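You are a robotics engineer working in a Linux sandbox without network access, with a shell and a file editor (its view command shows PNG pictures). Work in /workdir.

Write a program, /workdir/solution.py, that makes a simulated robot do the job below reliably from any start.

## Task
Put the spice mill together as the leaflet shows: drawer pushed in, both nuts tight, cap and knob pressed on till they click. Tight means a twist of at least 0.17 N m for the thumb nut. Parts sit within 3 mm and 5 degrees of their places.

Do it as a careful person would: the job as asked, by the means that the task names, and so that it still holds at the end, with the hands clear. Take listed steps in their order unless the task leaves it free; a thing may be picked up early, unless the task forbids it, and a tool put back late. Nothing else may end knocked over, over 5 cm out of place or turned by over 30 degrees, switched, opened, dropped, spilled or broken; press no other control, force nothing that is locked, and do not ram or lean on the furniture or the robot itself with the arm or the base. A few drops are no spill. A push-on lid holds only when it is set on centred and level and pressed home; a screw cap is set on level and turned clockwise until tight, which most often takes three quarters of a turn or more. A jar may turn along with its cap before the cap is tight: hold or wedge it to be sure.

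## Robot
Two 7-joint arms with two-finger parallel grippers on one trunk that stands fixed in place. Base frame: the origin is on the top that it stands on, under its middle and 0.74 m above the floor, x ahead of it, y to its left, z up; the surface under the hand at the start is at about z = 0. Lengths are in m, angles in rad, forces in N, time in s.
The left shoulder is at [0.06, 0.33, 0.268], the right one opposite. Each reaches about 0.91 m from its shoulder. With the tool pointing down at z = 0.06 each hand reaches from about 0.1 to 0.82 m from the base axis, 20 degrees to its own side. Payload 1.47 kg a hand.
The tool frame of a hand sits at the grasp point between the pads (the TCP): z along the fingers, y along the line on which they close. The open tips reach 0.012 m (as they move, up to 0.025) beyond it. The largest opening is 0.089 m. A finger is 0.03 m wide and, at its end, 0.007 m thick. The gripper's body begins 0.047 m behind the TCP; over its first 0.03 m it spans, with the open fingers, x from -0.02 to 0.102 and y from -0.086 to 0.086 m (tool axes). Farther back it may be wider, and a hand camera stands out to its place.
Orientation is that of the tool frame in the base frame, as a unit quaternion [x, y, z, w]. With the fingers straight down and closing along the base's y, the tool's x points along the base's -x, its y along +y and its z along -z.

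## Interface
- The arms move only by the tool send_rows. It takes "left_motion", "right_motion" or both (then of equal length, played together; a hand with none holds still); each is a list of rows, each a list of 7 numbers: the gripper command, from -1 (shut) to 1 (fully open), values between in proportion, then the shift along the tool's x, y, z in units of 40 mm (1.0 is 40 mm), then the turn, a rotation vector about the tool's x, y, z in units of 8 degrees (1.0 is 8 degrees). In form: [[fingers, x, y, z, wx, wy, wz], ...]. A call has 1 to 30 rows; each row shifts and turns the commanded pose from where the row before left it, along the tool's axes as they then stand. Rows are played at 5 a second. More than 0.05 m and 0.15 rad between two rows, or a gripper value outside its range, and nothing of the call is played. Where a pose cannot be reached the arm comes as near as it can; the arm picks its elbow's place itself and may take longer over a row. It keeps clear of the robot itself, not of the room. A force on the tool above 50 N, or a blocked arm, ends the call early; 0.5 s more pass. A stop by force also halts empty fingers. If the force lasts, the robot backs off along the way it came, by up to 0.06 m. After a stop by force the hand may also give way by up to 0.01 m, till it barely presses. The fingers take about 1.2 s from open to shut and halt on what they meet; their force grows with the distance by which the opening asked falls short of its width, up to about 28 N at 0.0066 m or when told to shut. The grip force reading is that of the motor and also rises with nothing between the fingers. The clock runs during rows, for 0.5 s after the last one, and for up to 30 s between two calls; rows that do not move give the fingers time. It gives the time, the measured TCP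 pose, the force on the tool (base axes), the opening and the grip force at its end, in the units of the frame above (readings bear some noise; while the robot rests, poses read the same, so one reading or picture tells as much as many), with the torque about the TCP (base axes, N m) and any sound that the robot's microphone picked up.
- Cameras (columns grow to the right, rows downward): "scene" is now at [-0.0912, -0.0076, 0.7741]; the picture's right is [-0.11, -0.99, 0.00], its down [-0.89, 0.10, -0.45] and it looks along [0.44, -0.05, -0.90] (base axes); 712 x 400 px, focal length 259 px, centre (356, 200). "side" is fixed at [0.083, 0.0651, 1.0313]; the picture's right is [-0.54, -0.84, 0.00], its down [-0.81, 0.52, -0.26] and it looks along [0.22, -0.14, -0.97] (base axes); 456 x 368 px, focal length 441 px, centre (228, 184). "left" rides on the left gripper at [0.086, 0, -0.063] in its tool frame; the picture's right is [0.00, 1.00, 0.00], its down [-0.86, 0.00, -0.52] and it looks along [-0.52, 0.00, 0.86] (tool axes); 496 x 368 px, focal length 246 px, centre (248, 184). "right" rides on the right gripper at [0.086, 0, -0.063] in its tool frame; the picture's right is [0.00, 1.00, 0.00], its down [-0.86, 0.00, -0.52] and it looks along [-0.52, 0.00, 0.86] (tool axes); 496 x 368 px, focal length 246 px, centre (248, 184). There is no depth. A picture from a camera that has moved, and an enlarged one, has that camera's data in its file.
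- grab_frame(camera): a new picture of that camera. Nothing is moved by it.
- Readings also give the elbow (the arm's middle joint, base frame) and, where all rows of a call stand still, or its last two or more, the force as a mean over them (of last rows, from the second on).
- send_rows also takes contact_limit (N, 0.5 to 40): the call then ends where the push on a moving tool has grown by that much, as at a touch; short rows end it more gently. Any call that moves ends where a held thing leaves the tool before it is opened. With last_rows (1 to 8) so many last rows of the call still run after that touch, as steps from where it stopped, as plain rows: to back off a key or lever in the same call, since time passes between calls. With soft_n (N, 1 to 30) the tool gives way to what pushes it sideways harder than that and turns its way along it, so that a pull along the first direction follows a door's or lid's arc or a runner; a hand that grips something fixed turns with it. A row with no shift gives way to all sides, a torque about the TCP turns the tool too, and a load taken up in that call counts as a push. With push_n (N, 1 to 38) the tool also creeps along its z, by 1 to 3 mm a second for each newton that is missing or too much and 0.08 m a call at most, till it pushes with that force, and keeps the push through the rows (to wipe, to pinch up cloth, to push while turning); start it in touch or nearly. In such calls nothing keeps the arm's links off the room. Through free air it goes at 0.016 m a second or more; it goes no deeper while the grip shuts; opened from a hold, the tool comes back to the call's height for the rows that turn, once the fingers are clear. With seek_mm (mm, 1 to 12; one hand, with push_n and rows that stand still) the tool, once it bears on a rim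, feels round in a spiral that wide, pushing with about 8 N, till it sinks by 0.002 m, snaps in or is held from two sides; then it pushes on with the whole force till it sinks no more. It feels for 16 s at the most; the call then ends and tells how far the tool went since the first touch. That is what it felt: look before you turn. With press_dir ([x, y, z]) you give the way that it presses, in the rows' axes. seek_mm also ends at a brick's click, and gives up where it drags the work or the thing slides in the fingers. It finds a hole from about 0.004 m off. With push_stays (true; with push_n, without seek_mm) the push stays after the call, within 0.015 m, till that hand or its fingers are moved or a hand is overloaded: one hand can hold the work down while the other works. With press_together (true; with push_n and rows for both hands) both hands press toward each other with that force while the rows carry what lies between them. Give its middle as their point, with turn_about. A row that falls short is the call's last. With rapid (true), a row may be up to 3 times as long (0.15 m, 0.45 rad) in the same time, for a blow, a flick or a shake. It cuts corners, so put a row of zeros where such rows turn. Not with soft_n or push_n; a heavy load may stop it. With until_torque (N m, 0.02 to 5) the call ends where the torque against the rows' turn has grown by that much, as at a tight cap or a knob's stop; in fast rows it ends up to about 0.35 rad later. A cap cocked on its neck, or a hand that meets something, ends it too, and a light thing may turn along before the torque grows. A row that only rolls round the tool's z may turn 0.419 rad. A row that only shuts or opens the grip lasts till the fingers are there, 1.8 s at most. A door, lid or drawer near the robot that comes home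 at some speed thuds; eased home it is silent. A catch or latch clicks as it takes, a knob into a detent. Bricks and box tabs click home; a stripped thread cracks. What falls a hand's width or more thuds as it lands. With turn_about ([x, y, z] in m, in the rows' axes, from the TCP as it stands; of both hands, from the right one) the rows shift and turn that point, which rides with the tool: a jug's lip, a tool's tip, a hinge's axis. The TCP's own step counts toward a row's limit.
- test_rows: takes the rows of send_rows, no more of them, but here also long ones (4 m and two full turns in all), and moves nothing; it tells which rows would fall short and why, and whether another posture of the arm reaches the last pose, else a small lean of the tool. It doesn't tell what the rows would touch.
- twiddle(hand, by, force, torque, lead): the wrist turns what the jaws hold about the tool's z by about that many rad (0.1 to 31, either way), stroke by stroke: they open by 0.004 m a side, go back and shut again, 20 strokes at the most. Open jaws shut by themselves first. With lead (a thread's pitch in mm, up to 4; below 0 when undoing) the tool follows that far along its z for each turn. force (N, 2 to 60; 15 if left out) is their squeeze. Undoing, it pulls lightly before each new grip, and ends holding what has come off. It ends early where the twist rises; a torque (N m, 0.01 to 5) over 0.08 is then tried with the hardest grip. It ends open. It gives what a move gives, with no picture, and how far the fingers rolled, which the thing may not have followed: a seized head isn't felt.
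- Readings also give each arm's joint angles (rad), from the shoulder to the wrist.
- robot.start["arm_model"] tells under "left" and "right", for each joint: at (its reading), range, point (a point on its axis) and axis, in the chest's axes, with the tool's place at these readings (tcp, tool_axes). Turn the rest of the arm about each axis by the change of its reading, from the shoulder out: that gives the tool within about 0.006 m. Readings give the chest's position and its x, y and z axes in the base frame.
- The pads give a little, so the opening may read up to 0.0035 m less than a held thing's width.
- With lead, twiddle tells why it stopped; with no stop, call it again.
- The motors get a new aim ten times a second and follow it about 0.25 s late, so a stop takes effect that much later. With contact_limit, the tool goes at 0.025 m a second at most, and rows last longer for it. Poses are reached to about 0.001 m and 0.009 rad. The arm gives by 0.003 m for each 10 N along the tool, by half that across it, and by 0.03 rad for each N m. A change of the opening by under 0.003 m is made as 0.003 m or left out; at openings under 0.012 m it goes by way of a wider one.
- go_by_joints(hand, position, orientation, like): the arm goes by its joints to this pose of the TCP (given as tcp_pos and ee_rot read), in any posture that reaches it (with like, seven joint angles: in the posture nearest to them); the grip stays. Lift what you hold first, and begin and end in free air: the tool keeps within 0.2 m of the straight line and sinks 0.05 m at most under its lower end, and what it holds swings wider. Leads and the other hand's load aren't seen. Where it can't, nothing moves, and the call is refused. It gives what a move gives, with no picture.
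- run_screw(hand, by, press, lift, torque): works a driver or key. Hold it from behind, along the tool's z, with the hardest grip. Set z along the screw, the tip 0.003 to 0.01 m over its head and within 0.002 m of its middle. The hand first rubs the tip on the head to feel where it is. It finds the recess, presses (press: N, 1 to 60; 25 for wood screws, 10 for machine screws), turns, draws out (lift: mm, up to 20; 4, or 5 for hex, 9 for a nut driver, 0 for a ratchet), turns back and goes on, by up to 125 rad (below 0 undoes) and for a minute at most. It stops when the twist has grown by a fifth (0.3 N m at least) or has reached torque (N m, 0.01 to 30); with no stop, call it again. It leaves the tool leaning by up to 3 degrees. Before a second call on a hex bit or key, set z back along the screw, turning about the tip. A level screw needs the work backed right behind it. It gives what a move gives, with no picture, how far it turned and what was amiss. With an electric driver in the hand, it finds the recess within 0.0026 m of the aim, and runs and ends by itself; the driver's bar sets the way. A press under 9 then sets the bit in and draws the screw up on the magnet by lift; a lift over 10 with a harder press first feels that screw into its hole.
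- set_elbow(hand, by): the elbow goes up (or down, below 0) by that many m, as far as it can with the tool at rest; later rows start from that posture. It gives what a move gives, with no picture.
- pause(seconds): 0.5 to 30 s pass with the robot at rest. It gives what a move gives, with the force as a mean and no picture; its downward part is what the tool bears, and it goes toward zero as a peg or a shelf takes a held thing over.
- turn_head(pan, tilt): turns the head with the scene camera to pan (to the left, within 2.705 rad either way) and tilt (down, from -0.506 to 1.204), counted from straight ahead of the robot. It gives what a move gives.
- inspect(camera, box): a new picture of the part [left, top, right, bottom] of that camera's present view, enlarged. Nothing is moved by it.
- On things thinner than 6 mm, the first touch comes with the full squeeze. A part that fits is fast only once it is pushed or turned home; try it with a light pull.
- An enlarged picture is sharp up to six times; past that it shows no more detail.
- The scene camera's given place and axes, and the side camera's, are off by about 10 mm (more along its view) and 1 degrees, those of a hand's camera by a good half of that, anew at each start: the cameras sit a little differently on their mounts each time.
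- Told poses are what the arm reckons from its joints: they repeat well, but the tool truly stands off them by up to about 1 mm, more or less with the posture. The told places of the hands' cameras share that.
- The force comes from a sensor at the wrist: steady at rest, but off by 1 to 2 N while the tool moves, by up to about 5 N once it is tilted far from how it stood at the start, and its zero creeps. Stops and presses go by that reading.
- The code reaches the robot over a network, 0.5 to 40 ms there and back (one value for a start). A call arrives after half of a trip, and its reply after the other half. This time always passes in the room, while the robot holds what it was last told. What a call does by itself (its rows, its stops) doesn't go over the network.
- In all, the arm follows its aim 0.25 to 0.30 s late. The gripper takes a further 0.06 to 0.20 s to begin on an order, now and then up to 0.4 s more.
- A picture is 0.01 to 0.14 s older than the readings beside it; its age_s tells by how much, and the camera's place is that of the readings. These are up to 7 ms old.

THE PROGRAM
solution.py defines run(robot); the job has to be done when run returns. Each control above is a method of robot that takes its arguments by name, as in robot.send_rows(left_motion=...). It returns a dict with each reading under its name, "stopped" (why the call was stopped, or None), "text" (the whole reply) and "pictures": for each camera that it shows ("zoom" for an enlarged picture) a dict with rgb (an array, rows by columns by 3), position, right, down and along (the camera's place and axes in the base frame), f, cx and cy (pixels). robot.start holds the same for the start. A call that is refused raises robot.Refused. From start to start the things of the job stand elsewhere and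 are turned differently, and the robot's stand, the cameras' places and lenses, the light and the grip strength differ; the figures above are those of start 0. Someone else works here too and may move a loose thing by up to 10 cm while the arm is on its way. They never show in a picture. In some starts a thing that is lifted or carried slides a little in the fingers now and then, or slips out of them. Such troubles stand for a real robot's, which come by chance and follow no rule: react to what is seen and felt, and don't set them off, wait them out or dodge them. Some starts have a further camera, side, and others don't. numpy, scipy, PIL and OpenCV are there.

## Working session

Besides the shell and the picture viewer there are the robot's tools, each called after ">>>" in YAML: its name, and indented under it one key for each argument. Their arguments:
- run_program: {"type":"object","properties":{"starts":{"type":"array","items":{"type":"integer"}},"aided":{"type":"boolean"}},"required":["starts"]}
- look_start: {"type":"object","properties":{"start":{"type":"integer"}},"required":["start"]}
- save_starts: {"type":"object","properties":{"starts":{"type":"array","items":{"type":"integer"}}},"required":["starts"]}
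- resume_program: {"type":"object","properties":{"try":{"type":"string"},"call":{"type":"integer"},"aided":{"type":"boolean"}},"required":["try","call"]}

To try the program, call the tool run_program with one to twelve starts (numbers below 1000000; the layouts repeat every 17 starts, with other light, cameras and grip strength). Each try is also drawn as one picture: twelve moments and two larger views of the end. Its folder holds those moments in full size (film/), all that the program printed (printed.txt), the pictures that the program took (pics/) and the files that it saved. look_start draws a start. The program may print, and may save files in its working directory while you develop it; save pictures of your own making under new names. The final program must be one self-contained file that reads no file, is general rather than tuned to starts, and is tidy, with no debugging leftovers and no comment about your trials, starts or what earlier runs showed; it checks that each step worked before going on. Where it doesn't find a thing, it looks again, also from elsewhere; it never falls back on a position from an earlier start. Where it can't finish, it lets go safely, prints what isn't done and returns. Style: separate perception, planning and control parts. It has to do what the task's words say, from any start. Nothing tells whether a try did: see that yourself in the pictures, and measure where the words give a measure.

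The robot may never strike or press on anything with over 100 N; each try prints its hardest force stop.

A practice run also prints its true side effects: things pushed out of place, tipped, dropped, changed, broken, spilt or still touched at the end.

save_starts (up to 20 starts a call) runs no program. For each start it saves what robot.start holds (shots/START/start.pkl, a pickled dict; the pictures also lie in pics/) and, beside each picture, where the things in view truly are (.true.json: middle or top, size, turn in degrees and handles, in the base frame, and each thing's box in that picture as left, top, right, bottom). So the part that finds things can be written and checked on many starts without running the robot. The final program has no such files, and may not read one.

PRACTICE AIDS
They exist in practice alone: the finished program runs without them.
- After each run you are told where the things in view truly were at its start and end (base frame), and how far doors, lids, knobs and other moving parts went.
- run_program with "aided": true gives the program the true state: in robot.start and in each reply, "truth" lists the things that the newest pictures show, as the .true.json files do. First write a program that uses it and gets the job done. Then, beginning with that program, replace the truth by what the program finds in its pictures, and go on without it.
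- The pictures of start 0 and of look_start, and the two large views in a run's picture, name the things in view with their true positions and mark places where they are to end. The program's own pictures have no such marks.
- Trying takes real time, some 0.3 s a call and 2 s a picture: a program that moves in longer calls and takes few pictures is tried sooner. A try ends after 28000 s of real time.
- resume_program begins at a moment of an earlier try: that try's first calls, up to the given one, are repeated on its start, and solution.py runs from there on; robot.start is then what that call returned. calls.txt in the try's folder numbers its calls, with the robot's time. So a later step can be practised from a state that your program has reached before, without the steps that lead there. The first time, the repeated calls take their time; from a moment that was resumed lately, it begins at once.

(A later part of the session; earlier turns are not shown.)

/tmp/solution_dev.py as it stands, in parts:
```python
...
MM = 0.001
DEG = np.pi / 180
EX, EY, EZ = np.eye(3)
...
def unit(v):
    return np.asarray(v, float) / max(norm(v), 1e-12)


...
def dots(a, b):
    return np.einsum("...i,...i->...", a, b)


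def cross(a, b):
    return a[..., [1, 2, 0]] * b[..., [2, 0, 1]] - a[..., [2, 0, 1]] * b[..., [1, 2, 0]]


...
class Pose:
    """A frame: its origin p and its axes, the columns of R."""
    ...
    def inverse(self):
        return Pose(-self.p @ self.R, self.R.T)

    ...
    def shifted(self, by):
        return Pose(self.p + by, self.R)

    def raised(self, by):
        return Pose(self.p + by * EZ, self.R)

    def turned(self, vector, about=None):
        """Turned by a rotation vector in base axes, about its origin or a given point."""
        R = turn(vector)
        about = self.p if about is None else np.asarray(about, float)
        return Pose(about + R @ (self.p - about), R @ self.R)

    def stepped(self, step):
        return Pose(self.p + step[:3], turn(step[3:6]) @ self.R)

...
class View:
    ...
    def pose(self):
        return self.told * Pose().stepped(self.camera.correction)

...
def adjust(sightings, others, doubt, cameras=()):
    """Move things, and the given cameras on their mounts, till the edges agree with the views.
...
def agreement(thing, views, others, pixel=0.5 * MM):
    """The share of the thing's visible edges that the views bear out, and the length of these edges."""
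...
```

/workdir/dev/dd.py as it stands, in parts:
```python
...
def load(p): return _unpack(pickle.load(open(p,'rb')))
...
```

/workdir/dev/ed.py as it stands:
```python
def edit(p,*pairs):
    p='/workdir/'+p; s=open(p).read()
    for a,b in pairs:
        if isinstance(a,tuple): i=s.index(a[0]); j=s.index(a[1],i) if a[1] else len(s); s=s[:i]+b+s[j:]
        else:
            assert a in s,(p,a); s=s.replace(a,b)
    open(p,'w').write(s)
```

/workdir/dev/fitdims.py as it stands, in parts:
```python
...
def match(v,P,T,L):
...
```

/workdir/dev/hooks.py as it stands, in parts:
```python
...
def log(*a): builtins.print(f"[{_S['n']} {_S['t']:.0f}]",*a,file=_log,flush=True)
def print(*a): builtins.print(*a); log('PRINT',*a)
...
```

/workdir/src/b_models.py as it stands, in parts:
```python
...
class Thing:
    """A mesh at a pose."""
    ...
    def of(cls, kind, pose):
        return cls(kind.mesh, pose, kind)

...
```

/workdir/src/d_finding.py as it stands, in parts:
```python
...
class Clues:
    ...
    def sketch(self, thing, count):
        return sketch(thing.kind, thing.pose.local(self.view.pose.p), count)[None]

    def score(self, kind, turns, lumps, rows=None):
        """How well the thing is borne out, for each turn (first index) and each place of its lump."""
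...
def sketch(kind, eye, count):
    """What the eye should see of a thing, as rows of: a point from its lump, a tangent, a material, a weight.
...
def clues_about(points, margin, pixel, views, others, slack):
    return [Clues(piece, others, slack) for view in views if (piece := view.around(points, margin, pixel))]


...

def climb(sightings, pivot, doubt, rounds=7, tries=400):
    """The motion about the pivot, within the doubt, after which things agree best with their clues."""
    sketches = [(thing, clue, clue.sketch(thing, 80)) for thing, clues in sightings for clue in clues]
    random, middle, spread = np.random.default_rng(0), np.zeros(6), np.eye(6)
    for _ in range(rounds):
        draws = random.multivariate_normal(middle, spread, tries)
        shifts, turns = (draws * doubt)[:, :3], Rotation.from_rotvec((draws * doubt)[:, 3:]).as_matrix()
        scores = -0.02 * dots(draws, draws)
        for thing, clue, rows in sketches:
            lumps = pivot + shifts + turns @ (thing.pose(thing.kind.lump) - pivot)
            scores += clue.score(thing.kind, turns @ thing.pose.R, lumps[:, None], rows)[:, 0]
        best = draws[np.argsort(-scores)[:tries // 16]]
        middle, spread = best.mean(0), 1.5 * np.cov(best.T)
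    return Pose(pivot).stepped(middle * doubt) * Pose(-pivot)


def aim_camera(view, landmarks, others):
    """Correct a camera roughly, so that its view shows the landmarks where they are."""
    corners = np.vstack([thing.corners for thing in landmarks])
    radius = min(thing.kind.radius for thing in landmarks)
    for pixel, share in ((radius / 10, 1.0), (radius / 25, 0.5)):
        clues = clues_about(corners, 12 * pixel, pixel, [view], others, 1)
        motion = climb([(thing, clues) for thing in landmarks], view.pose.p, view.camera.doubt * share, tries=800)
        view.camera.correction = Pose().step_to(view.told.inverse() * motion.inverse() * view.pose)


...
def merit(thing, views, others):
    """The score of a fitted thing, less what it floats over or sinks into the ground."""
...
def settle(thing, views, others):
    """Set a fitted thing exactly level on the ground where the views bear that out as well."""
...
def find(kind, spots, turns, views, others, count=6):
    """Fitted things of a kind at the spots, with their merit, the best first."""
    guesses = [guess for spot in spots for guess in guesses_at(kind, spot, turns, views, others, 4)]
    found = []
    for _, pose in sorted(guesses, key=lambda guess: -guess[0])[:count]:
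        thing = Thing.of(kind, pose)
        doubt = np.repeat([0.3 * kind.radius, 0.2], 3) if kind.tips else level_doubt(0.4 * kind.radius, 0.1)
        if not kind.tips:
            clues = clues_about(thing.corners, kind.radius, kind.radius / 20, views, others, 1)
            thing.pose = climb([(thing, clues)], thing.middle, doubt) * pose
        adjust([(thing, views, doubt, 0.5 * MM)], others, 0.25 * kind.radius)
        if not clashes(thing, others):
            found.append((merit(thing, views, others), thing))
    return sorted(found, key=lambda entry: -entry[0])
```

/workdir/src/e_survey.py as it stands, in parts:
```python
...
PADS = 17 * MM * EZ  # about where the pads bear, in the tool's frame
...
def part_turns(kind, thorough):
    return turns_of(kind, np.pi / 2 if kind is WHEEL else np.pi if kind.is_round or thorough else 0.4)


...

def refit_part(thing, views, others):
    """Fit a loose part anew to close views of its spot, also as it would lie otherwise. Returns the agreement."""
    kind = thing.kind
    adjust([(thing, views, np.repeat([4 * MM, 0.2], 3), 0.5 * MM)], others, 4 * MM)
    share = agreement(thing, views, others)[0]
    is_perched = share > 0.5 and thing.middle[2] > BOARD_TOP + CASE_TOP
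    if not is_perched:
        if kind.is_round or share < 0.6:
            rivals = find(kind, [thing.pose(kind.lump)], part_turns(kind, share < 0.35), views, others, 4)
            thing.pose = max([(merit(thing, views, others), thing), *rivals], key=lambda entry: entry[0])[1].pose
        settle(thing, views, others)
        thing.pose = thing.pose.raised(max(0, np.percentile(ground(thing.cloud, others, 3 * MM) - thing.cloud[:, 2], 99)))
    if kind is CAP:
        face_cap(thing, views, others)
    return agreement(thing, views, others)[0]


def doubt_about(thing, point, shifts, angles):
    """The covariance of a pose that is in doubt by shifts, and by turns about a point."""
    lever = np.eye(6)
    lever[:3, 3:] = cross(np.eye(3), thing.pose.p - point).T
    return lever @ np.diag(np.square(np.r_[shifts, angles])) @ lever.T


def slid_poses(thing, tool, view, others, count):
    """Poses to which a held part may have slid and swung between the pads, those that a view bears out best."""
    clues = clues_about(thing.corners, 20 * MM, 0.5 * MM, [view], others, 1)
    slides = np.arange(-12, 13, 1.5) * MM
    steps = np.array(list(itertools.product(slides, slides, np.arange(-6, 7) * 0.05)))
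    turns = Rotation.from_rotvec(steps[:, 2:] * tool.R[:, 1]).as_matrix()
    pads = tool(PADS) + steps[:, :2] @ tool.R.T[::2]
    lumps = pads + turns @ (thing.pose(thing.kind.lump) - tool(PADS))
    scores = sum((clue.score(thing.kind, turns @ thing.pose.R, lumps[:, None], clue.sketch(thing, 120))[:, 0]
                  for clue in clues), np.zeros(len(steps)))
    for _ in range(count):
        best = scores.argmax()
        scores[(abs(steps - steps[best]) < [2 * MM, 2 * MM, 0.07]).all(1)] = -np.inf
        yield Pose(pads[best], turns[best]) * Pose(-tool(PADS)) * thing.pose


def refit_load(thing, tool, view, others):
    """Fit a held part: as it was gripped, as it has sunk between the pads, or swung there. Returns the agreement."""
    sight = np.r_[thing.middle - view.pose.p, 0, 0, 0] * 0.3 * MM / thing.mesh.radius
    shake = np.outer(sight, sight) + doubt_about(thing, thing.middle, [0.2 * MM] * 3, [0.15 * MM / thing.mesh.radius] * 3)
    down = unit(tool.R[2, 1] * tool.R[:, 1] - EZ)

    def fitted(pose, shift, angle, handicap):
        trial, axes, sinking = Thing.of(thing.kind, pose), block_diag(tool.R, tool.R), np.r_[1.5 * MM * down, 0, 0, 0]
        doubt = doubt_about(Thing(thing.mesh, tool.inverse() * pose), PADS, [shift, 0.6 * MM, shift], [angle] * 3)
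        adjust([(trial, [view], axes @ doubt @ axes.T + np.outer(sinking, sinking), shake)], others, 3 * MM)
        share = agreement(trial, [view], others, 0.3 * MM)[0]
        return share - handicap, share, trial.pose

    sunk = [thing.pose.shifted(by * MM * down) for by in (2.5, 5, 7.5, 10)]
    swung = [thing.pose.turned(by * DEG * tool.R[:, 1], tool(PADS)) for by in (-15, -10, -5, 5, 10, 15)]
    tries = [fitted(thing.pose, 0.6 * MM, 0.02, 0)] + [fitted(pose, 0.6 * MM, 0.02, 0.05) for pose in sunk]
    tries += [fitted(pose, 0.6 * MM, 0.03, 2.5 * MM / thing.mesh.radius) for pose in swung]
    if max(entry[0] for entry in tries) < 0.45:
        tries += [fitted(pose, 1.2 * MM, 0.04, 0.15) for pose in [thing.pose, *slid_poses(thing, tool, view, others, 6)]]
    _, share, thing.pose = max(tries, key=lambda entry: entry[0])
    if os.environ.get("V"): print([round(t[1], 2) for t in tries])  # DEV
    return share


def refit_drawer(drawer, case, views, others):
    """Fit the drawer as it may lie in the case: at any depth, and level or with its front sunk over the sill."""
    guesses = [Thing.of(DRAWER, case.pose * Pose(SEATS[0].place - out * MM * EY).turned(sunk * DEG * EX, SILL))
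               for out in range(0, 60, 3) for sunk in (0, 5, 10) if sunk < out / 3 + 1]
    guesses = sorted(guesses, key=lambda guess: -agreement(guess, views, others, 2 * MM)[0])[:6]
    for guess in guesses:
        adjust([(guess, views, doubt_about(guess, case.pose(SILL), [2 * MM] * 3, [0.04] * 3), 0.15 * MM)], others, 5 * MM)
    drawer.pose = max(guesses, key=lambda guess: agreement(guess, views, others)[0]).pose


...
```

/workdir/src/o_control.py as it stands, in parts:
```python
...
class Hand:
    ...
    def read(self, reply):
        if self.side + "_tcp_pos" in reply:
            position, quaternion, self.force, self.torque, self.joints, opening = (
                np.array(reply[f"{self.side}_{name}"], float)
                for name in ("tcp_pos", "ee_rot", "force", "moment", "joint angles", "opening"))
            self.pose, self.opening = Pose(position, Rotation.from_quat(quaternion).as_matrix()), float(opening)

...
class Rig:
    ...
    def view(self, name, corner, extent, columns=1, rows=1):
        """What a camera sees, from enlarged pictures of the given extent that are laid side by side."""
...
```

View /tmp/m.png

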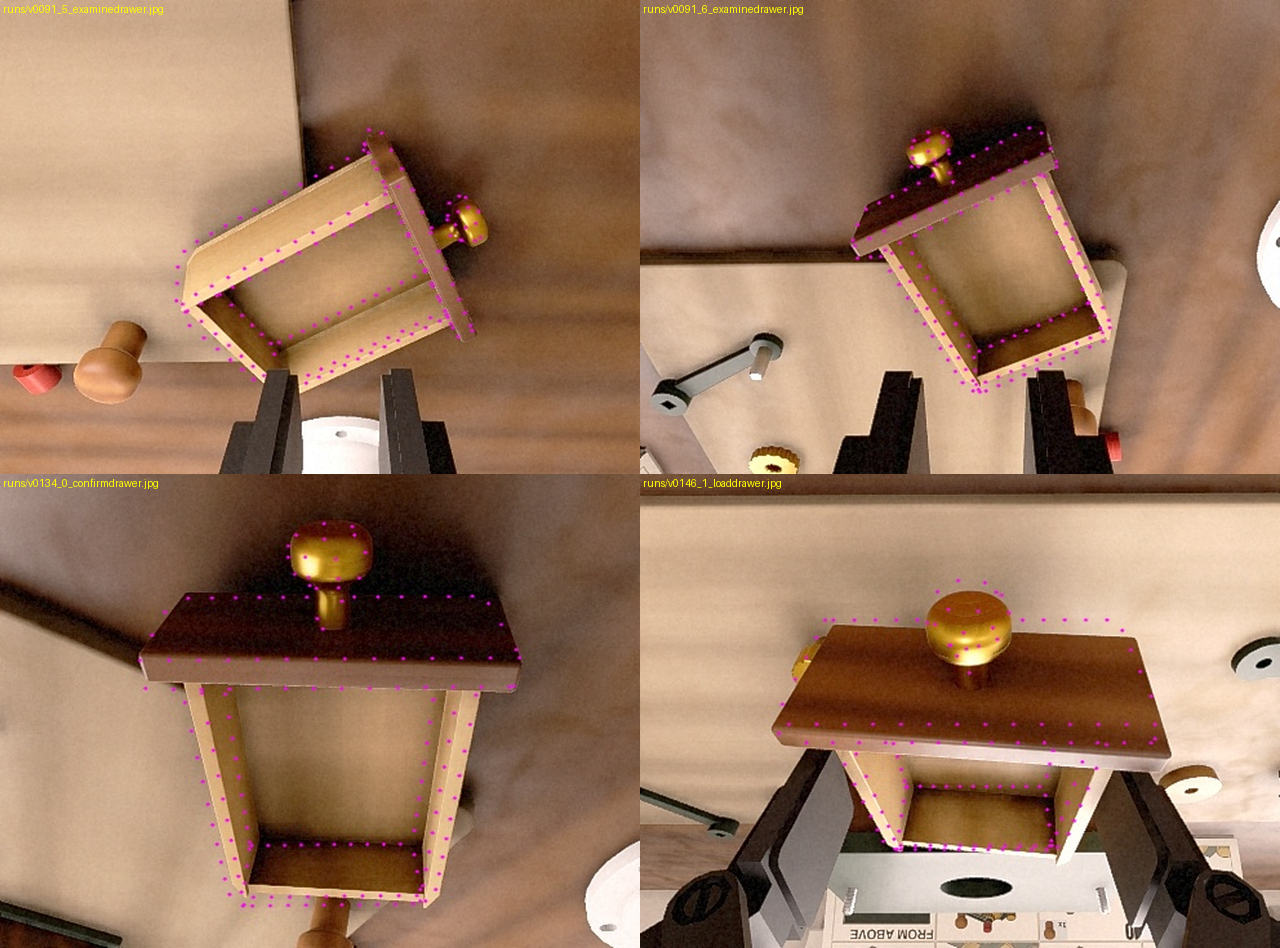

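```bash
cd /workdir && cat dev/parts.py dev/loads.py
```

```text
exec(open('/workdir/dev/dd.py').read())
import re
for run in sys.argv[1:]:
  for d in sorted(glob.glob(f'/workdir/runs/{run}')):
    for l in open(d+'/log.txt'):
        m=re.match(r'\[(\d+) \d+\]\s+examine (.*?) (-?\d\.\d\d) at \[(.*?)\] E\[(.*?)\]( tilt \S+)?',l)
        if not m: continue
        e=np.array(m[5].split(),float); true=np.array(m[4].split(),float)-e
        if float(m[3])>.62 and norm(e)<1.6: continue
        th,views,others=load(d+f'/d{int(m[1]):04d}_part.pkl'); e0=th.middle*1000-true
        t0=time.time(); r=refit_part(th,views,others); e1=th.middle*1000-true
        print(f'{d[-7:]} {m[1]} {m[2][-6:]} prior {norm(e0):.1f} old {m[3]} {norm(e):.1f} new {r:.2f} {norm(e1):.1f}',e1,f'tilt {th.pose.tilt/DEG:.1f}',m[6] or '',f'{time.time()-t0:.1f}s',flush=True)
exec(open('/workdir/dev/dd.py').read())
import re
for run in sys.argv[1:]:
  for d in sorted(glob.glob(f'/workdir/runs/{run}')):
    seen=set()
    for l in open(d+'/log.txt'):
        m=re.match(r'\[(\d+) \d+\]\s+load (.*?) (-?\d\.\d\d) at \[(.*?)\] E\[(.*?)\]( tilt \S+)?',l)
        if not m or (m[2] in seen and m[2]=='drawer'): continue
        seen.add(m[2])
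        th,tool,view,others=load(d+f'/d{int(m[1]):04d}_load.pkl')
        e=np.array(m[5].split(),float); true=np.array(m[4].split(),float)-e; e0=th.middle*1000-true
        t0=time.time(); r=refit_load(th,tool,view,others); e1=th.middle*1000-true
        print(f'{d[-7:]} {m[1]} {m[2][-6:]} prior {norm(e0):.1f} old {m[3]} {norm(e):.1f} new {r:.2f} {norm(e1):.1f}',e1,f'tilt {th.pose.tilt/DEG:.1f}',m[6] or '',f'{time.time()-t0:.1f}s')
```

```bash
cd /workdir && cat > /tmp/e.py <<'EOF'
import sys; sys.path.insert(0,'/workdir/dev')
from ed import edit
edit('src/e_survey.py',
(("def doubt_about(","def slid_poses"),""),
("def refit_part(",'''def doubt_about(thing, point, shifts, angles):
    """The covariance of a pose that is in doubt by shifts, and by turns about a point."""
    lever = np.eye(6)
    lever[:3, 3:] = cross(np.eye(3), thing.pose.p - point).T
    return lever @ np.diag(np.square(np.r_[shifts, angles])) @ lever.T


def jog(thing, views, others, doubt, shake):
    """Mend a poor fit, whose edges may have caught on their neighbours, by fits from poses scattered about it."""
    random, share = np.random.default_rng(0), agreement(thing, views, others)[0]
    for step in random.multivariate_normal(np.zeros(6), doubt, 30):
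        if share > 0.68:
            break
        trial = Thing.of(thing.kind, thing.pose.stepped(step))
        adjust([(trial, views, doubt, shake)], others, 3 * MM)
        if (found := agreement(trial, views, others)[0]) > share + 2 * MM / thing.mesh.radius:
            thing.pose, share = trial.pose, found
    return share


def refit_part('''),
("""        settle(thing, views, others)
        thing.pose = thing.pose.raised(max(""","""        jog(thing, views, others, doubt_about(thing, thing.middle, [2.5 * MM] * 3, [0.05] * 3), 0.5 * MM)
        settle(thing, views, others)
        thing.pose = thing.pose.raised(max("""),
(("    down = unit(tool.R[2, 1]","def refit_drawer"),'''    down = unit(tool.R[2, 1] * tool.R[:, 1] - EZ)

    def doubt(pose, shift, angle):
        axes, sinking = block_diag(tool.R, tool.R), np.r_[1.5 * MM * down, 0, 0, 0]
        in_tool = doubt_about(Thing(thing.mesh, tool.inverse() * pose), PADS, [shift, 0.6 * MM, shift], [angle] * 3)
        return axes @ in_tool @ axes.T + np.outer(sinking, sinking)

    def fitted(pose, shift, angle, handicap):
        trial = Thing.of(thing.kind, pose)
        adjust([(trial, [view], doubt(pose, shift, angle), shake)], others, 3 * MM)
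        return agreement(trial, [view], others, 0.3 * MM)[0] - handicap, trial.pose

    sunk = [thing.pose.shifted(by * MM * down) for by in (2.5, 5, 7.5, 10)]
    swung = [thing.pose.turned(by * DEG * tool.R[:, 1], tool(PADS)) for by in (-15, -10, -5, 5, 10, 15)]
    tries = [fitted(thing.pose, 0.6 * MM, 0.02, 0)] + [fitted(pose, 0.6 * MM, 0.02, 0.05) for pose in sunk]
    tries += [fitted(pose, 0.6 * MM, 0.03, 2.5 * MM / thing.mesh.radius) for pose in swung]
    if max(share for share, _ in tries) < 0.45:
        tries += [fitted(pose, 1.2 * MM, 0.04, 0.15) for pose in [thing.pose, *slid_poses(thing, tool, view, others, 6)]]
    thing.pose = max(tries, key=lambda entry: entry[0])[1]
    return jog(thing, [view], others, doubt(thing.pose, 2 * MM, 0.05), shake)


'''))
EOF
python3 /tmp/e.py; (python3 dev/parts.py '043*' '039*' '033_start12' '033_start2' > /tmp/p.txt 2>&1 & python3 dev/loads.py '043*' '039*' > /tmp/l.txt 2>&1; wait); cat /tmp/p.txt | sed -E 's/ +/ /g'
```

```text
start12 90 drawer prior 1.1 old 0.58 1.6 new 0.58 1.6 [-0. -1. 1.2] tilt 8.8 tilt 8.8/9 2.7s
start12 104 mb nut prior 0.2 old 0.48 0.5 new 0.48 0.5 [ 0. -0.5 -0.1] tilt 0.0 0.9s
start12 158 drawer prior 1.6 old 0.61 1.3 new 0.64 1.5 [ 0.1 -1. 1.1] tilt 8.8 tilt 8.9/9 1.4s
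start12 231 drawer prior 1.2 old 0.64 1.7 new 0.64 1.7 [ 0. -0.7 1.5] tilt 9.0 tilt 9.0/9 1.4s
start12 464 r ring prior 0.9 old 0.57 0.9 new 0.57 1.0 [ 0.6 -0.2 -0.7] tilt 0.0 0.8s
start12 605 mb nut prior 14.5 old 0.86 1.8 new 0.86 1.8 [1. 0.1 1.5] tilt 70.2 tilt 70.2/70 0.6s
start12 726 mb nut prior 0.4 old 0.62 0.9 new 0.62 0.9 [ 0.2 -0.9 -0.1] tilt 0.0 0.6s
start12 823 wheel prior 0.5 old 0.49 0.5 new 0.49 0.6 [-0.5 0. -0.1] tilt 0.0 0.6s
start12 950 crank prior 1.0 old 0.58 1.6 new 0.58 1.7 [-1.5 -0.6 -0.3] tilt 0.0 1.5s
start14 113 drawer prior 0.4 old 0.58 1.1 new 0.59 1.1 [-0.5 -1. -0.1] tilt 0.0 2.1s
start14 764 crank prior 0.4 old 0.60 0.3 new 0.60 0.4 [ 0.1 -0.1 -0.3] tilt 0.0 0.1s
start16 671 crank prior 84.6 old 0.16 141.8 new 0.16 141.8 [ -40. -133. 28.4] tilt 126.6 tilt 126.6/0 7.8s
_start2 93 drawer prior 6.8 old 0.46 5.9 new 0.53 4.1 [-1.8 -3.7 -0. ] tilt 9.7 tilt 3.9/9 2.4s
_start2 142 mb nut prior 1.0 old 0.50 0.2 new 0.50 0.2 [ 0.2 0. -0.1] tilt 0.0 2.0s
_start2 430 hopper prior 0.9 old 0.59 0.7 new 0.56 0.7 [ 0.2 -0.6 -0.3] tilt 0.0 3.3s
_start2 803 cap prior 1.1 old 0.58 0.8 new 0.58 0.8 [-0.2 0.8 -0.1] tilt 0.0 1.9s
_start3 110 drawer prior 0.8 old 0.74 2.1 new 0.73 2.0 [-1.7 -0.5 -1. ] tilt 11.2 tilt 11.2/11 0.1s
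_start3 696 crank prior 0.6 old 0.83 1.8 new 0.83 1.8 [-1.7 0.4 -0.3] tilt 0.0 0.1s
_start3 778 knob prior 1.4 old 0.75 1.9 new 0.75 1.9 [-1.3 -0.6 1.2] tilt 78.9 tilt 78.9/80 1.3s
_start3 831 knob prior 1.9 old 0.75 2.6 new 0.75 2.7 [-1.3 -1.3 1.9] tilt 79.4 tilt 79.4/80 0.9s
_start3 886 knob prior 2.7 old 0.76 2.1 new 0.76 2.1 [-1.4 -0.7 1.4] tilt 79.2 tilt 79.2/80 1.0s
_start3 897 knob prior 2.1 old 0.76 2.2 new 0.76 2.2 [-1.4 -0.9 1.4] tilt 78.9 tilt 78.9/80 1.0s
_start3 950 knob prior 2.2 old 0.77 2.4 new 0.77 2.4 [-1.4 -1.1 1.6] tilt 79.2 tilt 79.2/80 1.0s
_start4 91 drawer prior 4.6 old 0.50 3.6 new 0.52 3.6 [2.3 2.5 1.1] tilt 12.8 tilt 12.8/9 1.7s
_start4 866 wheel prior 0.5 old 0.86 2.2 new 0.86 2.2 [0.9 0.3 2. ] tilt 0.6 tilt 0.6/0 0.8s
_start6 210 pindle prior 499.2 old 0.31 433.5 new 0.31 433.5 [-420.6 97.9 -38.2] tilt 119.0 tilt 119.0/0 5.0s
_start6 255 pindle prior 744.3 old 0.31 686.4 new 0.19 685.4 [-430.6 -531.8 -39.9] tilt 118.5 tilt 115.2/0 3.0s
_start6 779 crank prior 1.2 old 0.68 1.7 new 0.68 1.7 [-1.7 -0.1 -0.3] tilt 0.0 0.1s
_start9 133 drawer prior 1.5 old 0.64 2.3 new 0.64 2.3 [ 0.2 2.3 -0.1] tilt 0.0 0.1s
_start9 146 knob prior 0.9 old 0.69 2.0 new 0.69 2.0 [-0.2 -2. -0.1] tilt 0.0 1.1s
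_start9 269 pindle prior 1.8 old 0.54 1.1 new 0.58 1.6 [-1.2 -0. -0.9] tilt 97.5 tilt 99.3/98 2.9s
_start9 322 pindle prior 1.8 old 0.55 1.4 new 0.55 1.4 [-1.3 -0.3 -0.4] tilt 99.2 tilt 99.2/98 1.5s
_start9 483 hopper prior 1.2 old 0.62 0.9 new 0.62 1.0 [ 0. 0.9 -0.3] tilt 0.0 0.1s
_start9 536 mb nut prior 1.7 old 0.59 1.2 new 0.59 1.2 [ 1. 0.7 -0.1] tilt 0.0 1.9s
_start1 429 mb nut prior 0.7 old 0.52 0.8 new 0.52 0.8 [-0.8 0.1 -0.1] tilt 0.0 2.7s
_start1 539 mb nut prior 0.7 old 0.61 1.1 new 0.61 1.1 [-0.8 -0.7 -0.1] tilt 0.0 1.9s
_start1 702 crank prior 2.7 old 0.65 1.7 new 0.73 1.2 [-1. 0.7 -0.1] tilt 13.5 tilt 12.7/14 1.1s
_start1 784 cap prior 1.9 old 0.71 1.8 new 0.71 1.9 [-1.6 0.9 -0.1] tilt 0.0 0.7s
start11 564 mb nut prior 14.3 old 0.74 1.6 new 0.74 1.7 [ 1.2 -0.2 1.1] tilt 71.5 tilt 71.5/70 0.7s
start11 756 crank prior 2.0 old 0.55 2.1 new 0.55 2.0 [ 2. -0.4 -0.3] tilt 0.0 0.1s
start15 126 drawer prior 29.5 old 0.80 1.6 new 0.80 1.6 [ 1.6 -0.4 0. ] tilt 0.0 0.8s
start15 137 mb nut prior 0.8 old 0.58 0.8 new 0.58 0.9 [ 0.4 -0.7 -0.1] tilt 0.0 0.9s
start15 285 r ring prior 371.2 old 0.24 388.3 new 0.34 389.5 [-168.5 351.2 5.3] tilt 62.9 tilt 61.6/26 1.8s
start15 328 r ring prior 339.6 old 0.18 354.0 new 0.18 354.0 [-26.3 353. 2.5] tilt 63.0 tilt 63.0/26 1.8s
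start15 387 r ring prior 1.5 old 0.76 1.9 new 0.76 1.9 [ 1.5 -0.1 1.1] tilt 26.1 tilt 26.1/26 0.6s
start15 585 mb nut prior 0.6 old 0.58 1.4 new 0.58 1.5 [ 1.4 -0.3 0. ] tilt 0.0 0.6s
_start4 98 drawer prior 1.6 old 0.60 1.0 new 0.65 1.7 [-1.1 -0.2 -1.2] tilt 9.8 tilt 6.3/9 2.1s
_start4 495 pindle prior 2.6 old 0.50 2.1 new 0.64 0.6 [ 0.1 0.5 -0.4] tilt 101.7 tilt 101.1/102 3.1s
_start4 751 mb nut prior 2.0 old 0.59 0.0 new 0.59 0.0 [-0. -0. 0.] tilt 0.0 0.7s
_start4 846 wheel prior 0.3 old 0.80 2.3 new 0.80 2.3 [1.2 0.5 1.9] tilt 0.8 tilt 0.8/0 0.4s
_start4 952 cap prior 0.9 old 0.21 3.9 new 0.92 1.6 [ 1.3 0.9 -0.1] tilt 90.9 tilt 90.9/90 0.6s
_start4 1000 cap prior 5.2 old 0.47 2.4 new 0.47 2.4 [-0.4 0.1 2.4] tilt 117.1 tilt 117.1/90 2.5s
_start4 1102 cap prior 1.4 old 0.44 2.2 new 0.92 1.5 [ 1.2 0.8 -0.1] tilt 91.0 tilt 91.0/90 0.6s
_start5 96 drawer prior 4.1 old 0.47 1.8 new 0.78 0.7 [ 0.2 -0.5 -0.5] tilt 9.2 tilt 5.1/9 1.7s
_start8 94 drawer prior 5.4 old 0.37 4.7 new 0.75 1.6 [-1.4 -0.7 -0.1] tilt 0.0 tilt 3.8/0 1.0s
_start8 138 drawer prior 16.3 old 0.44 6.0 new 0.77 1.4 [-1.3 -0.7 -0.1] tilt 0.0 2.5s
_start8 152 mb nut prior 0.5 old 0.65 1.6 new 0.65 1.6 [-1.6 -0.3 -0.1] tilt 0.0 1.0s
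_start8 768 mb nut prior 0.5 old 0.60 0.6 new 0.60 0.6 [-0.5 -0.3 0. ] tilt 0.0 0.9s
_start8 869 wheel prior 3.4 old 0.67 1.8 new 0.67 1.8 [-0.9 -1.5 -0.1] tilt 0.0 1.9s
_start8 985 crank prior 4.3 old 0.61 2.2 new 0.61 2.2 [-1.1 -1.9 -0.3] tilt 0.0 1.1s
_start8 1029 cap prior 1.7 old 0.62 1.7 new 0.62 1.7 [-1.3 -1.1 -0.1] tilt 0.0 2.3s
_start9 132 drawer prior 1.1 old 0.58 1.6 new 0.58 1.6 [ 0. 1.6 -0.1] tilt 0.0 2.6s
_start9 237 pindle prior 0.6 old 0.60 1.2 new 0.61 1.3 [-0.9 0.5 -0.7] tilt 100.6 tilt 100.6/101 3.3s
_start9 291 pindle prior 1.2 old 0.62 1.1 new 0.63 1.2 [-0.9 0.5 -0.6] tilt 100.4 tilt 100.4/101 3.9s
_start9 496 hopper prior 0.6 old 0.57 1.2 new 0.57 1.1 [-0.5 -1. -0.3] tilt 0.0 3.3s
_start9 551 mb nut prior 1.1 old 0.56 0.9 new 0.56 0.9 [ 0.3 0.8 -0.1] tilt 0.0 2.0s
_start9 623 mb nut prior 3.1 old 0.73 2.4 new 0.73 2.5 [0.7 0.8 2.2] tilt 1.5 tilt 1.5/0 0.6s
_start9 679 mb nut prior 1.1 old 0.70 2.2 new 0.70 2.2 [0.5 0.7 2. ] tilt 2.0 tilt 2.0/0 0.6s
start12 56 drawer prior 1.8 old 0.60 1.5 new 0.60 1.4 [-1.4 0.3 0.3] tilt 12.0 tilt 12.0/9 2.4s
start12 81 drawer prior 1.4 old 0.54 0.7 new 0.66 1.3 [ 0.5 1.2 -0.1] tilt 10.1 tilt 10.3/9 2.1s
start12 683 drawer prior 1.4 old 0.76 1.8 new 0.76 1.8 [1.4 0.9 0.6] tilt 9.2 tilt 9.2/9 0.1s
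start12 1248 drawer prior 6.9 old 0.49 2.8 new 0.61 3.6 [3. 0.9 1.8] tilt 9.1 tilt 0.0/9 2.6s
start12 1264 drawer prior 4.1 old 0.48 2.7 new 0.48 2.7 [1.5 1.2 1.9] tilt 0.0 tilt 0.0/10 2.2s
_start2 56 drawer prior 1.5 old 0.59 1.5 new 0.46 1.1 [ 0.9 0.1 -0.6] tilt 9.1 tilt 9.4/9 2.1s
_start2 88 mb nut prior 0.5 old 0.56 1.0 new 0.56 1.0 [ 0.9 0.4 -0.1] tilt 0.0 1.9s
_start2 114 mb nut prior 0.9 old 0.62 0.7 new 0.62 0.7 [ 0.1 -0.1 0.7] tilt 0.0 tilt 0.0/7 1.8s
```

```bash
cd /workdir && sed -E 's/ +/ /g' /tmp/l.txt | awk '$0~/drawer/ || $0~/new 0.[0-4]/ {print; next} {for(i=1;i<=NF;i++) if($i=="new" && $(i+2)>2.0) print}' | head -70; cat > /tmp/c.py <<'EOF'
exec(open('/workdir/dev/dd.py').read())
import re
for d,n in (('043_start2',93),('043_start4',91),('033_start12',1264),('033_start12',1248),('033_start2',56),('039_start4',98)):
    d='/workdir/runs/'+d
    for l in open(d+'/log.txt'):
        m=re.match(r'\[(\d+) \d+\]\s+examine (.*?) (-?\d\.\d\d) at \[(.*?)\] E\[(.*?)\]( tilt \S+)?',l)
        if m and int(m[1])==n: break
    e=np.array(m[5].split(),float); true=np.array(m[4].split(),float)-e
    th,views,others=load(d+f'/d{n:04d}_part.pkl'); refit_part(th,views,others)
    print(d[-11:],n,m[6],f'{agreement(th,views,others)[0]:.2f} m{merit(th,views,others):.1f}',th.middle*1000-true,f'{th.pose.tilt/DEG:.1f}')
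    D=doubt_about(th,th.middle,[3*MM]*3,[.08]*3); R=[]
    for step in np.random.default_rng(1).multivariate_normal(np.zeros(6),D,60):
        t=Thing.of(th.kind,th.pose.stepped(step)); adjust([(t,views,D*4,.5*MM)],others,5*MM); R.append((agreement(t,views,others)[0],t))
    for a,t in sorted(R,key=lambda r:-r[0])[:10:2]: print(f'    {a:.2f} m{merit(t,views,others):.1f}',t.middle*1000-true,f'{t.pose.tilt/DEG:.1f}')
    for doubt in (3,):
        t=Thing.of(th.kind,th.pose); t0=time.time()
        clues=clues_about(t.corners,15*MM,1*MM,views,others,1)
        t.pose=climb([(t,clues)],t.middle,np.repeat([doubt*MM,.08],3),rounds=9,tries=600)*t.pose
        adjust([(t,views,D,.5*MM)],others,2*MM)
        print(f'  climb {agreement(t,views,others)[0]:.2f} m{merit(t,views,others):.1f}',t.middle*1000-true,f'{t.pose.tilt/DEG:.1f} {time.time()-t0:.1f}s')
EOF
python3 /tmp/c.py
```

```text
start12 334 drawer prior 0.7 old 0.71 0.3 new 0.74 0.4 [0.2 0.2 0.2] tilt 0.3 tilt 0.3/0 0.4s
start13 150 drawer prior 0.5 old 0.77 0.6 new 0.78 0.7 [-0.4 0.4 -0.2] tilt 0.3 tilt 0.3/0 0.4s
start14 170 drawer prior 1.3 old 0.80 1.3 new 0.82 1.4 [0.6 0.6 1. ] tilt 1.7 tilt 1.7/0 0.3s
start14 823 cap prior 1.7 old 0.89 2.2 new 0.85 2.2 [-0.1 -1.6 -1.5] tilt 0.2 0.3s
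start16 213 drawer prior 0.3 old 0.77 0.5 new 0.82 0.5 [-0.5 0.1 -0.1] tilt 0.4 tilt 0.4/0 0.3s
_start2 219 drawer prior 0.5 old 0.78 0.5 new 0.76 0.5 [ 0.2 0.2 -0.4] tilt 0.8 tilt 0.8/0 0.6s
_start2 447 hopper prior 1.3 old 0.71 1.8 new 0.68 2.2 [-2.1 0.1 -0.5] tilt 0.6 tilt 0.5/0 0.6s
_start3 201 drawer prior 1.1 old 0.77 0.4 new 0.82 0.4 [0.3 0.2 0.2] tilt 0.7 tilt 0.7/1 0.4s
_start3 755 cap prior 0.6 old 0.79 3.1 new 0.87 2.6 [-1.2 -0.3 -2.2] tilt 0.6 tilt 0.5/0 0.4s
_start4 146 drawer prior 2.1 old 0.50 3.9 new 0.59 2.5 [ 1. 2.2 -0.7] tilt 6.9 tilt 0.4/6 2.4s
_start6 153 drawer prior 0.8 old 0.74 1.0 new 0.79 1.0 [ 0.3 -1. 0.1] tilt 0.4 tilt 0.4/0 0.4s
_start9 185 drawer prior 4.4 old 0.81 1.4 new 0.83 1.4 [-0.3 0.4 -1.3] tilt 2.7 tilt 2.7/4 0.7s
_start1 135 drawer prior 0.9 old 0.70 0.7 new 0.71 0.7 [0.6 0.3 0.3] tilt 0.5 tilt 0.5/0 0.4s
_start1 718 crank prior 1.2 old 0.48 0.9 new 0.72 2.2 [-1.2 1.5 1.1] tilt 4.9 tilt 1.1/5 1.1s
start10 199 drawer prior 0.7 old 0.72 0.3 new 0.74 0.4 [-0.1 -0.2 0.3] tilt 1.5 tilt 1.5/0 0.3s
start11 180 drawer prior 1.2 old 0.74 0.7 new 0.76 0.6 [-0.2 0.3 0.5] tilt 0.2 tilt 0.2/1 0.5s
start13 210 drawer prior 0.6 old 0.68 0.4 new 0.72 0.4 [0.2 0.1 0.4] tilt 0.7 tilt 0.8/0 0.4s
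start15 176 drawer prior 0.4 old 0.77 0.7 new 0.82 0.8 [ 0.6 -0.2 0.5] tilt 0.6 tilt 0.6/0 0.4s
_start4 155 drawer prior 2.1 old 0.52 1.4 new 0.72 2.3 [1.9 1. 0.9] tilt 4.4 tilt 1.0/3 0.7s
_start4 919 crank prior 1.9 old 0.66 2.1 new 0.79 2.1 [0.4 1.2 1.7] tilt 0.5 tilt 0.6/1 0.4s
_start5 184 drawer prior 1.5 old 0.69 0.4 new 0.73 0.5 [ 0.1 -0.1 0.4] tilt 1.1 tilt 1.2/2 0.4s
_start8 287 drawer prior 3.0 old 0.69 0.5 new 0.75 0.6 [-0.3 0.3 -0.4] tilt 1.9 tilt 2.0/3 0.5s
_start8 1188 knob prior 2.3 old 0.70 2.2 new 0.84 2.2 [-1.9 -1.2 -0.1] tilt 2.3 tilt 2.4/3 0.5s
_start9 186 drawer prior 1.2 old 0.74 0.6 new 0.79 0.7 [-0.5 -0.1 -0.5] tilt 0.0 0.6s
_start9 694 mb nut prior 2.1 old 0.49 2.0 new 0.72 2.3 [0.9 1.5 1.4] tilt 0.7 tilt 0.1/2 1.3s
_start9 748 mb nut prior 5.6 old 0.38 5.8 new 0.77 2.2 [0.3 0.9 2. ] tilt 4.7 tilt 0.4/3 2.1s
/043_start2 93  tilt 3.9/9 0.53 m26.9 [-1.8 -3.7 -0. ] 9.7
    0.62 m31.1 [ 0.1 -0.4 -1.2] 6.7
    0.57 m25.8 [-1.  -3.9  2.6] 7.3
    0.55 m28.6 [-0.6  0.   0.5] 12.7
    0.53 m24.2 [-1.5 -3.2 -3.3] 13.7
    0.51 m24.2 [-2.7 -6.  -1.1] 11.0
  climb 0.63 m31.9 [-0.3  0.3 -1.3] 8.9 0.5s
/043_start4 91  tilt 12.8/9 0.52 m27.8 [2.3 2.5 1.1] 12.8
    0.72 m34.8 [0.8 0.8 1.2] 9.9
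    0.71 m34.6 [0.9 0.9 1. ] 9.8
    0.66 m33.0 [ 0.1  0.1 -0.4] 8.3
    0.65 m30.2 [ 2.5  2.8 -2. ] 8.7
    0.64 m33.3 [ 0.2  0.2 -0.5] 8.2
  climb 0.62 m34.6 [1.  1.  0.6] 9.5 0.5s
033_start12 1264  tilt 0.0/10 0.48 m22.6 [1.5 1.2 1.9] 0.0
    0.71 m30.7 [0.1 0.4 0.5] 9.2
    0.59 m30.3 [ 0.3  0.9 -0.7] 9.5
    0.58 m25.3 [0.3 1.8 1.1] 4.5
    0.56 m24.5 [0.4 1.7 0.7] 3.8
    0.55 m24.0 [1.1 1.8 1.8] 7.3
  climb 0.67 m30.6 [-0.   1.4 -0.3] 10.4 0.5s
033_start12 1248  tilt 0.0/9 0.61 m29.5 [3.  0.9 1.8] 9.1
    0.77 m32.9 [1.2 1.2 0.4] 9.0
    0.76 m32.9 [1.1 1.2 0.4] 9.0
    0.71 m32.2 [ 0.6  1.5 -0.7] 10.0
    0.69 m31.7 [ 1.2  1.4 -0.1] 10.3
    0.68 m30.0 [3.  1.9 1.2] 10.0
  climb 0.77 m32.8 [1.2 1.2 0.4] 9.1 0.6s
/033_start2 56  tilt 9.4/9 0.46 m29.7 [ 0.9  0.1 -0.6] 9.1
    0.62 m29.4 [ 0.7  0.1 -3.1] 9.0
    0.61 m29.3 [ 0.7  0.2 -3.2] 9.1
    0.61 m30.3 [-0.8  0.2 -0.4] 10.5
    0.59 m29.7 [ 0.  -0.1 -1. ] 12.5
    0.58 m30.7 [-0.1  0.7 -3. ] 8.5
  climb 0.57 m31.3 [-0.5  0.3 -0.8] 9.6 0.5s
/039_start4 98  tilt 6.3/9 0.65 m32.2 [-1.1 -0.2 -1.2] 9.8
    0.67 m32.4 [-1.5 -0.4 -2.1] 9.6
    0.66 m32.6 [-1.3 -0.3 -1.8] 9.5
    0.66 m32.6 [-1.3 -0.3 -1.9] 9.6
    0.66 m32.6 [-1.3 -0.3 -1.8] 9.5
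    0.64 m30.2 [ 1.7  1.3 -2.4] 11.5
  climb 0.64 m34.2 [ 0.4 -0.2  1.3] 9.6 0.6s
```

```bash
cd /workdir && cat > /tmp/e.py <<'EOF'
import sys; sys.path.insert(0,'/workdir/dev')
from ed import edit
edit('src/d_finding.py',
(('def climb(','def aim_camera'),'''def climb(sightings, pivot, doubt, rounds=7, tries=400):
    """The motion, within the doubt about and along the pivot's axes, after which things agree best with their clues."""
    sketches = [(thing, clue, clue.sketch(thing, 80)) for thing, clues in sightings for clue in clues]
    random, middle, spread = np.random.default_rng(0), np.zeros(6), np.eye(6)
    scale = doubt[:, None] * block_diag(pivot.R.T, pivot.R.T)
    for _ in range(rounds):
        draws = random.multivariate_normal(middle, spread, tries)
        shifts, turns = (draws @ scale)[:, :3], Rotation.from_rotvec((draws @ scale)[:, 3:]).as_matrix()
        scores = -0.02 * dots(draws, draws)
        for thing, clue, rows in sketches:
            lumps = pivot.p + shifts + turns @ (thing.pose(thing.kind.lump) - pivot.p)
            scores += clue.score(thing.kind, turns @ thing.pose.R, lumps[:, None], rows)[:, 0]
        best = draws[np.argsort(-scores)[:tries // 16]]
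        middle, spread = best.mean(0), 1.5 * np.cov(best.T)
    return Pose(pivot.p).stepped(middle @ scale) * Pose(-pivot.p)


'''),
("for thing in landmarks], view.pose.p, view.camera.doubt","for thing in landmarks], Pose(view.pose.p), view.camera.doubt"),
("climb([(thing, clues)], thing.middle, doubt)","climb([(thing, clues)], Pose(thing.middle), doubt)"))
edit('src/e_survey.py',
(('def jog(','def refit_part'),'''def searched(thing, views, others, pivot, doubt):
    """A thing's pose after a search about it by colours too, for edges alone may catch on their neighbours."""
    clues = clues_about(thing.corners, 15 * MM, max(0.5 * MM, thing.kind.radius / 42), views, others, 1)
    return climb([(thing, clues)], pivot, doubt, 9, 600) * thing.pose


'''),
(("        if kind.is_round or share < 0.6:\n","        settle(thing"),'''        doubt = np.repeat([3 * MM, 0.08], 3)
        near = Thing.of(kind, searched(thing, views, others, Pose(thing.middle), doubt))
        adjust([(near, views, doubt, 0.5 * MM)], others, 2 * MM)
        rivals = [(merit(rival, views, others), rival) for rival in (thing, near)]
        if kind.is_round or share < 0.6:
            rivals += find(kind, [thing.pose(kind.lump)], part_turns(kind, share < 0.35), views, others, 4)
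        thing.pose = max(rivals, key=lambda entry: entry[0])[1].pose
'''),
(("    def doubt(pose","def refit_drawer"),'''    def fitted(pose, shift, angle, handicap):
        trial, axes, sinking = Thing.of(thing.kind, pose), block_diag(tool.R, tool.R), np.r_[1.5 * MM * down, 0, 0, 0]
        doubt = doubt_about(Thing(thing.mesh, tool.inverse() * pose), PADS, [shift, 0.6 * MM, shift], [angle] * 3)
        adjust([(trial, [view], axes @ doubt @ axes.T + np.outer(sinking, sinking), shake)], others, 3 * MM)
        share = agreement(trial, [view], others, 0.3 * MM)[0]
        return share - handicap, share, trial.pose

    sunk = [thing.pose.shifted(by * MM * down) for by in (2.5, 5, 7.5, 10)]
    moved = [thing.pose.turned(by * DEG * tool.R[:, 1], tool(PADS)) for by in (-15, -10, -5, 5, 10, 15)]
    moved += [searched(thing, [view], others, tool * Pose(PADS), np.array([3 * MM, MM, 3 * MM, 0.04, swing, 0.04]))
              for swing in (0.05, 0.15)]
    tries = [fitted(thing.pose, 0.6 * MM, 0.02, 0)] + [fitted(pose, 0.6 * MM, 0.02, 0.05) for pose in sunk]
    tries += [fitted(pose, 0.6 * MM, 0.03, 2.5 * MM / thing.mesh.radius) for pose in moved]
    if max(entry[0] for entry in tries) < 0.45:
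        tries += [fitted(pose, 1.2 * MM, 0.04, 0.15) for pose in [thing.pose, *slid_poses(thing, tool, view, others, 6)]]
    _, share, thing.pose = max(tries, key=lambda entry: entry[0])
    return share


'''))
EOF
python3 /tmp/e.py; cp /tmp/l.txt /tmp/l0.txt; (python3 dev/parts.py '043*' '039*' '033_start12' '033_start2' > /tmp/p.txt 2>&1 & python3 dev/loads.py '043*' '039*' > /tmp/l.txt 2>&1; wait); F='{for(i=1;i<=NF;i++) if($i=="new" && ($(i+2)>1.95 || $(i+1)<0.5)) print}'; sed -E 's/ +/ /g' /tmp/p.txt | awk "$F"; echo; sed -E 's/ +/ /g' /tmp/l.txt | awk "$F"; wc -l /tmp/l.txt /tmp/p.txt; grep -E "start4 146|start1 718|start9 (694|748)" /tmp/l.txt
```

```text
start12 104 mb nut prior 0.2 old 0.48 0.5 new 0.49 0.3 [-0. -0.3 -0.1] tilt 0.0 1.3s
start12 823 wheel prior 0.5 old 0.49 0.5 new 0.48 0.5 [-0.5 -0. -0.1] tilt 0.0 1.0s
start16 671 crank prior 84.6 old 0.16 141.8 new 0.16 141.8 [ -40. -133. 28.4] tilt 126.6 tilt 126.6/0 6.4s
_start3 110 drawer prior 0.8 old 0.74 2.1 new 0.76 2.3 [-1.8 -0.6 -1.4] tilt 11.2 tilt 11.2/11 0.6s
_start3 897 knob prior 2.1 old 0.76 2.2 new 0.78 2.0 [-1.5 -0.7 1.2] tilt 79.1 tilt 78.9/80 1.4s
_start3 950 knob prior 2.2 old 0.77 2.4 new 0.79 2.0 [-1.4 -0.7 1.2] tilt 79.3 tilt 79.2/80 1.3s
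_start4 866 wheel prior 0.5 old 0.86 2.2 new 0.86 2.2 [0.9 0.3 2. ] tilt 0.6 tilt 0.6/0 0.9s
_start6 210 pindle prior 499.2 old 0.31 433.5 new 0.31 433.5 [-420.6 97.9 -38.2] tilt 119.0 tilt 119.0/0 2.1s
_start6 255 pindle prior 744.3 old 0.31 686.4 new 0.31 686.5 [-431.7 -532. -42.6] tilt 115.2 tilt 115.2/0 1.9s
_start9 133 drawer prior 1.5 old 0.64 2.3 new 0.64 2.2 [ 0.1 2.2 -0.1] tilt 0.0 0.6s
_start9 146 knob prior 0.9 old 0.69 2.0 new 0.69 2.0 [-0.2 -2. -0.1] tilt 0.0 1.3s
start11 756 crank prior 2.0 old 0.55 2.1 new 0.55 2.0 [ 2. -0.4 -0.3] tilt 0.0 0.8s
start15 285 r ring prior 371.2 old 0.24 388.3 new 0.24 388.3 [-167.3 350.4 5.2] tilt 61.6 tilt 61.6/26 1.2s
start15 328 r ring prior 339.6 old 0.18 354.0 new 0.18 354.0 [-26.3 353. 2.5] tilt 63.0 tilt 63.0/26 1.0s
_start4 846 wheel prior 0.3 old 0.80 2.3 new 0.80 2.3 [1.2 0.5 2. ] tilt 0.9 tilt 0.8/0 0.9s
_start4 1000 cap prior 5.2 old 0.47 2.4 new 0.47 2.4 [-0.4 0.1 2.4] tilt 117.1 tilt 117.1/90 1.0s
_start8 138 drawer prior 16.3 old 0.44 6.0 new 0.62 5.1 [-2.9 -4.2 -0.1] tilt 0.0 1.3s
_start8 985 crank prior 4.3 old 0.61 2.2 new 0.61 2.2 [-1.1 -1.9 -0.3] tilt 0.0 1.5s
_start9 623 mb nut prior 3.1 old 0.73 2.4 new 0.73 2.5 [0.7 0.8 2.2] tilt 1.5 tilt 1.5/0 1.4s
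_start9 679 mb nut prior 1.1 old 0.70 2.2 new 0.71 2.2 [0.5 0.7 2. ] tilt 0.2 tilt 2.0/0 1.1s

start13 664 cap prior 1.8 old 0.89 2.0 new 0.89 2.0 [-0.8 -1.5 -1. ] tilt 0.1 0.7s
start14 823 cap prior 1.7 old 0.89 2.2 new 0.87 2.2 [-0.1 -1.6 -1.5] tilt 0.2 0.8s
_start2 771 crank prior 2.5 old 0.78 2.0 new 0.78 2.0 [0.3 1.8 0.7] tilt 0.2 tilt 0.2/1 0.8s
_start3 755 cap prior 0.6 old 0.79 3.1 new 0.78 2.6 [-1.2 -0.3 -2.2] tilt 0.6 tilt 0.5/0 0.8s
_start4 146 drawer prior 2.1 old 0.50 3.9 new 0.63 2.0 [ 1.9 -0. -0.6] tilt 5.2 tilt 0.4/6 0.9s
_start9 554 mb nut prior 1.5 old 0.35 1.4 new 0.52 3.9 [ 3. -2.2 -1. ] tilt 2.7 tilt 0.4/1 1.6s
_start1 555 mb nut prior 0.6 old 0.45 0.5 new 0.48 0.4 [ 0.1 -0. 0.4] tilt 0.3 tilt 0.3/0 0.8s
_start1 718 crank prior 1.2 old 0.48 0.9 new 0.54 5.0 [-0.5 -4.2 -2.6] tilt 3.3 tilt 1.1/5 0.8s
_start1 800 cap prior 1.1 old 0.49 1.1 new 0.87 2.5 [-2.2 -0.3 -1. ] tilt 1.7 tilt 0.4/0 0.9s
_start4 155 drawer prior 2.1 old 0.52 1.4 new 0.65 3.1 [ 2.8 -0.1 -1.3] tilt 2.6 tilt 1.0/3 0.9s
_start4 287 pindle prior 2.3 old 0.59 2.5 new 0.72 2.8 [-2.1 -0.2 -1.8] tilt 5.5 tilt 0.7/9 0.8s
_start4 919 crank prior 1.9 old 0.66 2.1 new 0.74 2.1 [0.4 1.2 1.7] tilt 0.5 tilt 0.6/1 0.8s
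_start8 677 mb nut prior 0.5 old 0.47 0.6 new 0.48 0.7 [-0.3 -0.4 -0.5] tilt 0.2 tilt 0.1/1 1.0s
_start8 785 mb nut prior 1.2 old 0.46 1.2 new 0.48 1.3 [ 0.5 -1.1 -0.5] tilt 0.2 0.9s
_start8 1045 cap prior 1.9 old 0.55 2.0 new 0.84 6.0 [-1.2 -4.5 -3.9] tilt 2.8 tilt 0.2/1 0.9s
_start8 1188 knob prior 2.3 old 0.70 2.2 new 0.75 2.2 [-1.9 -1.2 -0.1] tilt 2.3 tilt 2.4/3 0.8s
_start9 360 pindle prior 2.0 old 0.64 1.8 new 0.69 2.7 [ 0.8 -0.3 -2.6] tilt 1.2 tilt 0.7/0 0.9s
_start9 569 mb nut prior 3.6 old 0.25 1.5 new 0.56 2.6 [ 2.6 -0. -0.4] tilt 1.6 1.5s
_start9 694 mb nut prior 2.1 old 0.49 2.0 new 0.50 2.1 [-0.3 0.9 1.9] tilt 0.1 tilt 0.1/2 0.9s
_start9 748 mb nut prior 5.6 old 0.38 5.8 new 0.58 2.9 [ 2.7 -1. -0.7] tilt 4.6 tilt 0.4/3 1.6s
  164 /tmp/l.txt
   76 /tmp/p.txt
  240 total
_start4 146 drawer prior 2.1 old 0.50 3.9 new 0.63 2.0 [ 1.9 -0.  -0.6] tilt 5.2  tilt 0.4/6 0.9s
_start1 718 crank prior 1.2 old 0.48 0.9 new 0.54 5.0 [-0.5 -4.2 -2.6] tilt 3.3  tilt 1.1/5 0.8s
_start9 694 mb nut prior 2.1 old 0.49 2.0 new 0.50 2.1 [-0.3  0.9  1.9] tilt 0.1  tilt 0.1/2 0.9s
_start9 748 mb nut prior 5.6 old 0.38 5.8 new 0.58 2.9 [ 2.7 -1.  -0.7] tilt 4.6  tilt 0.4/3 1.6s
```

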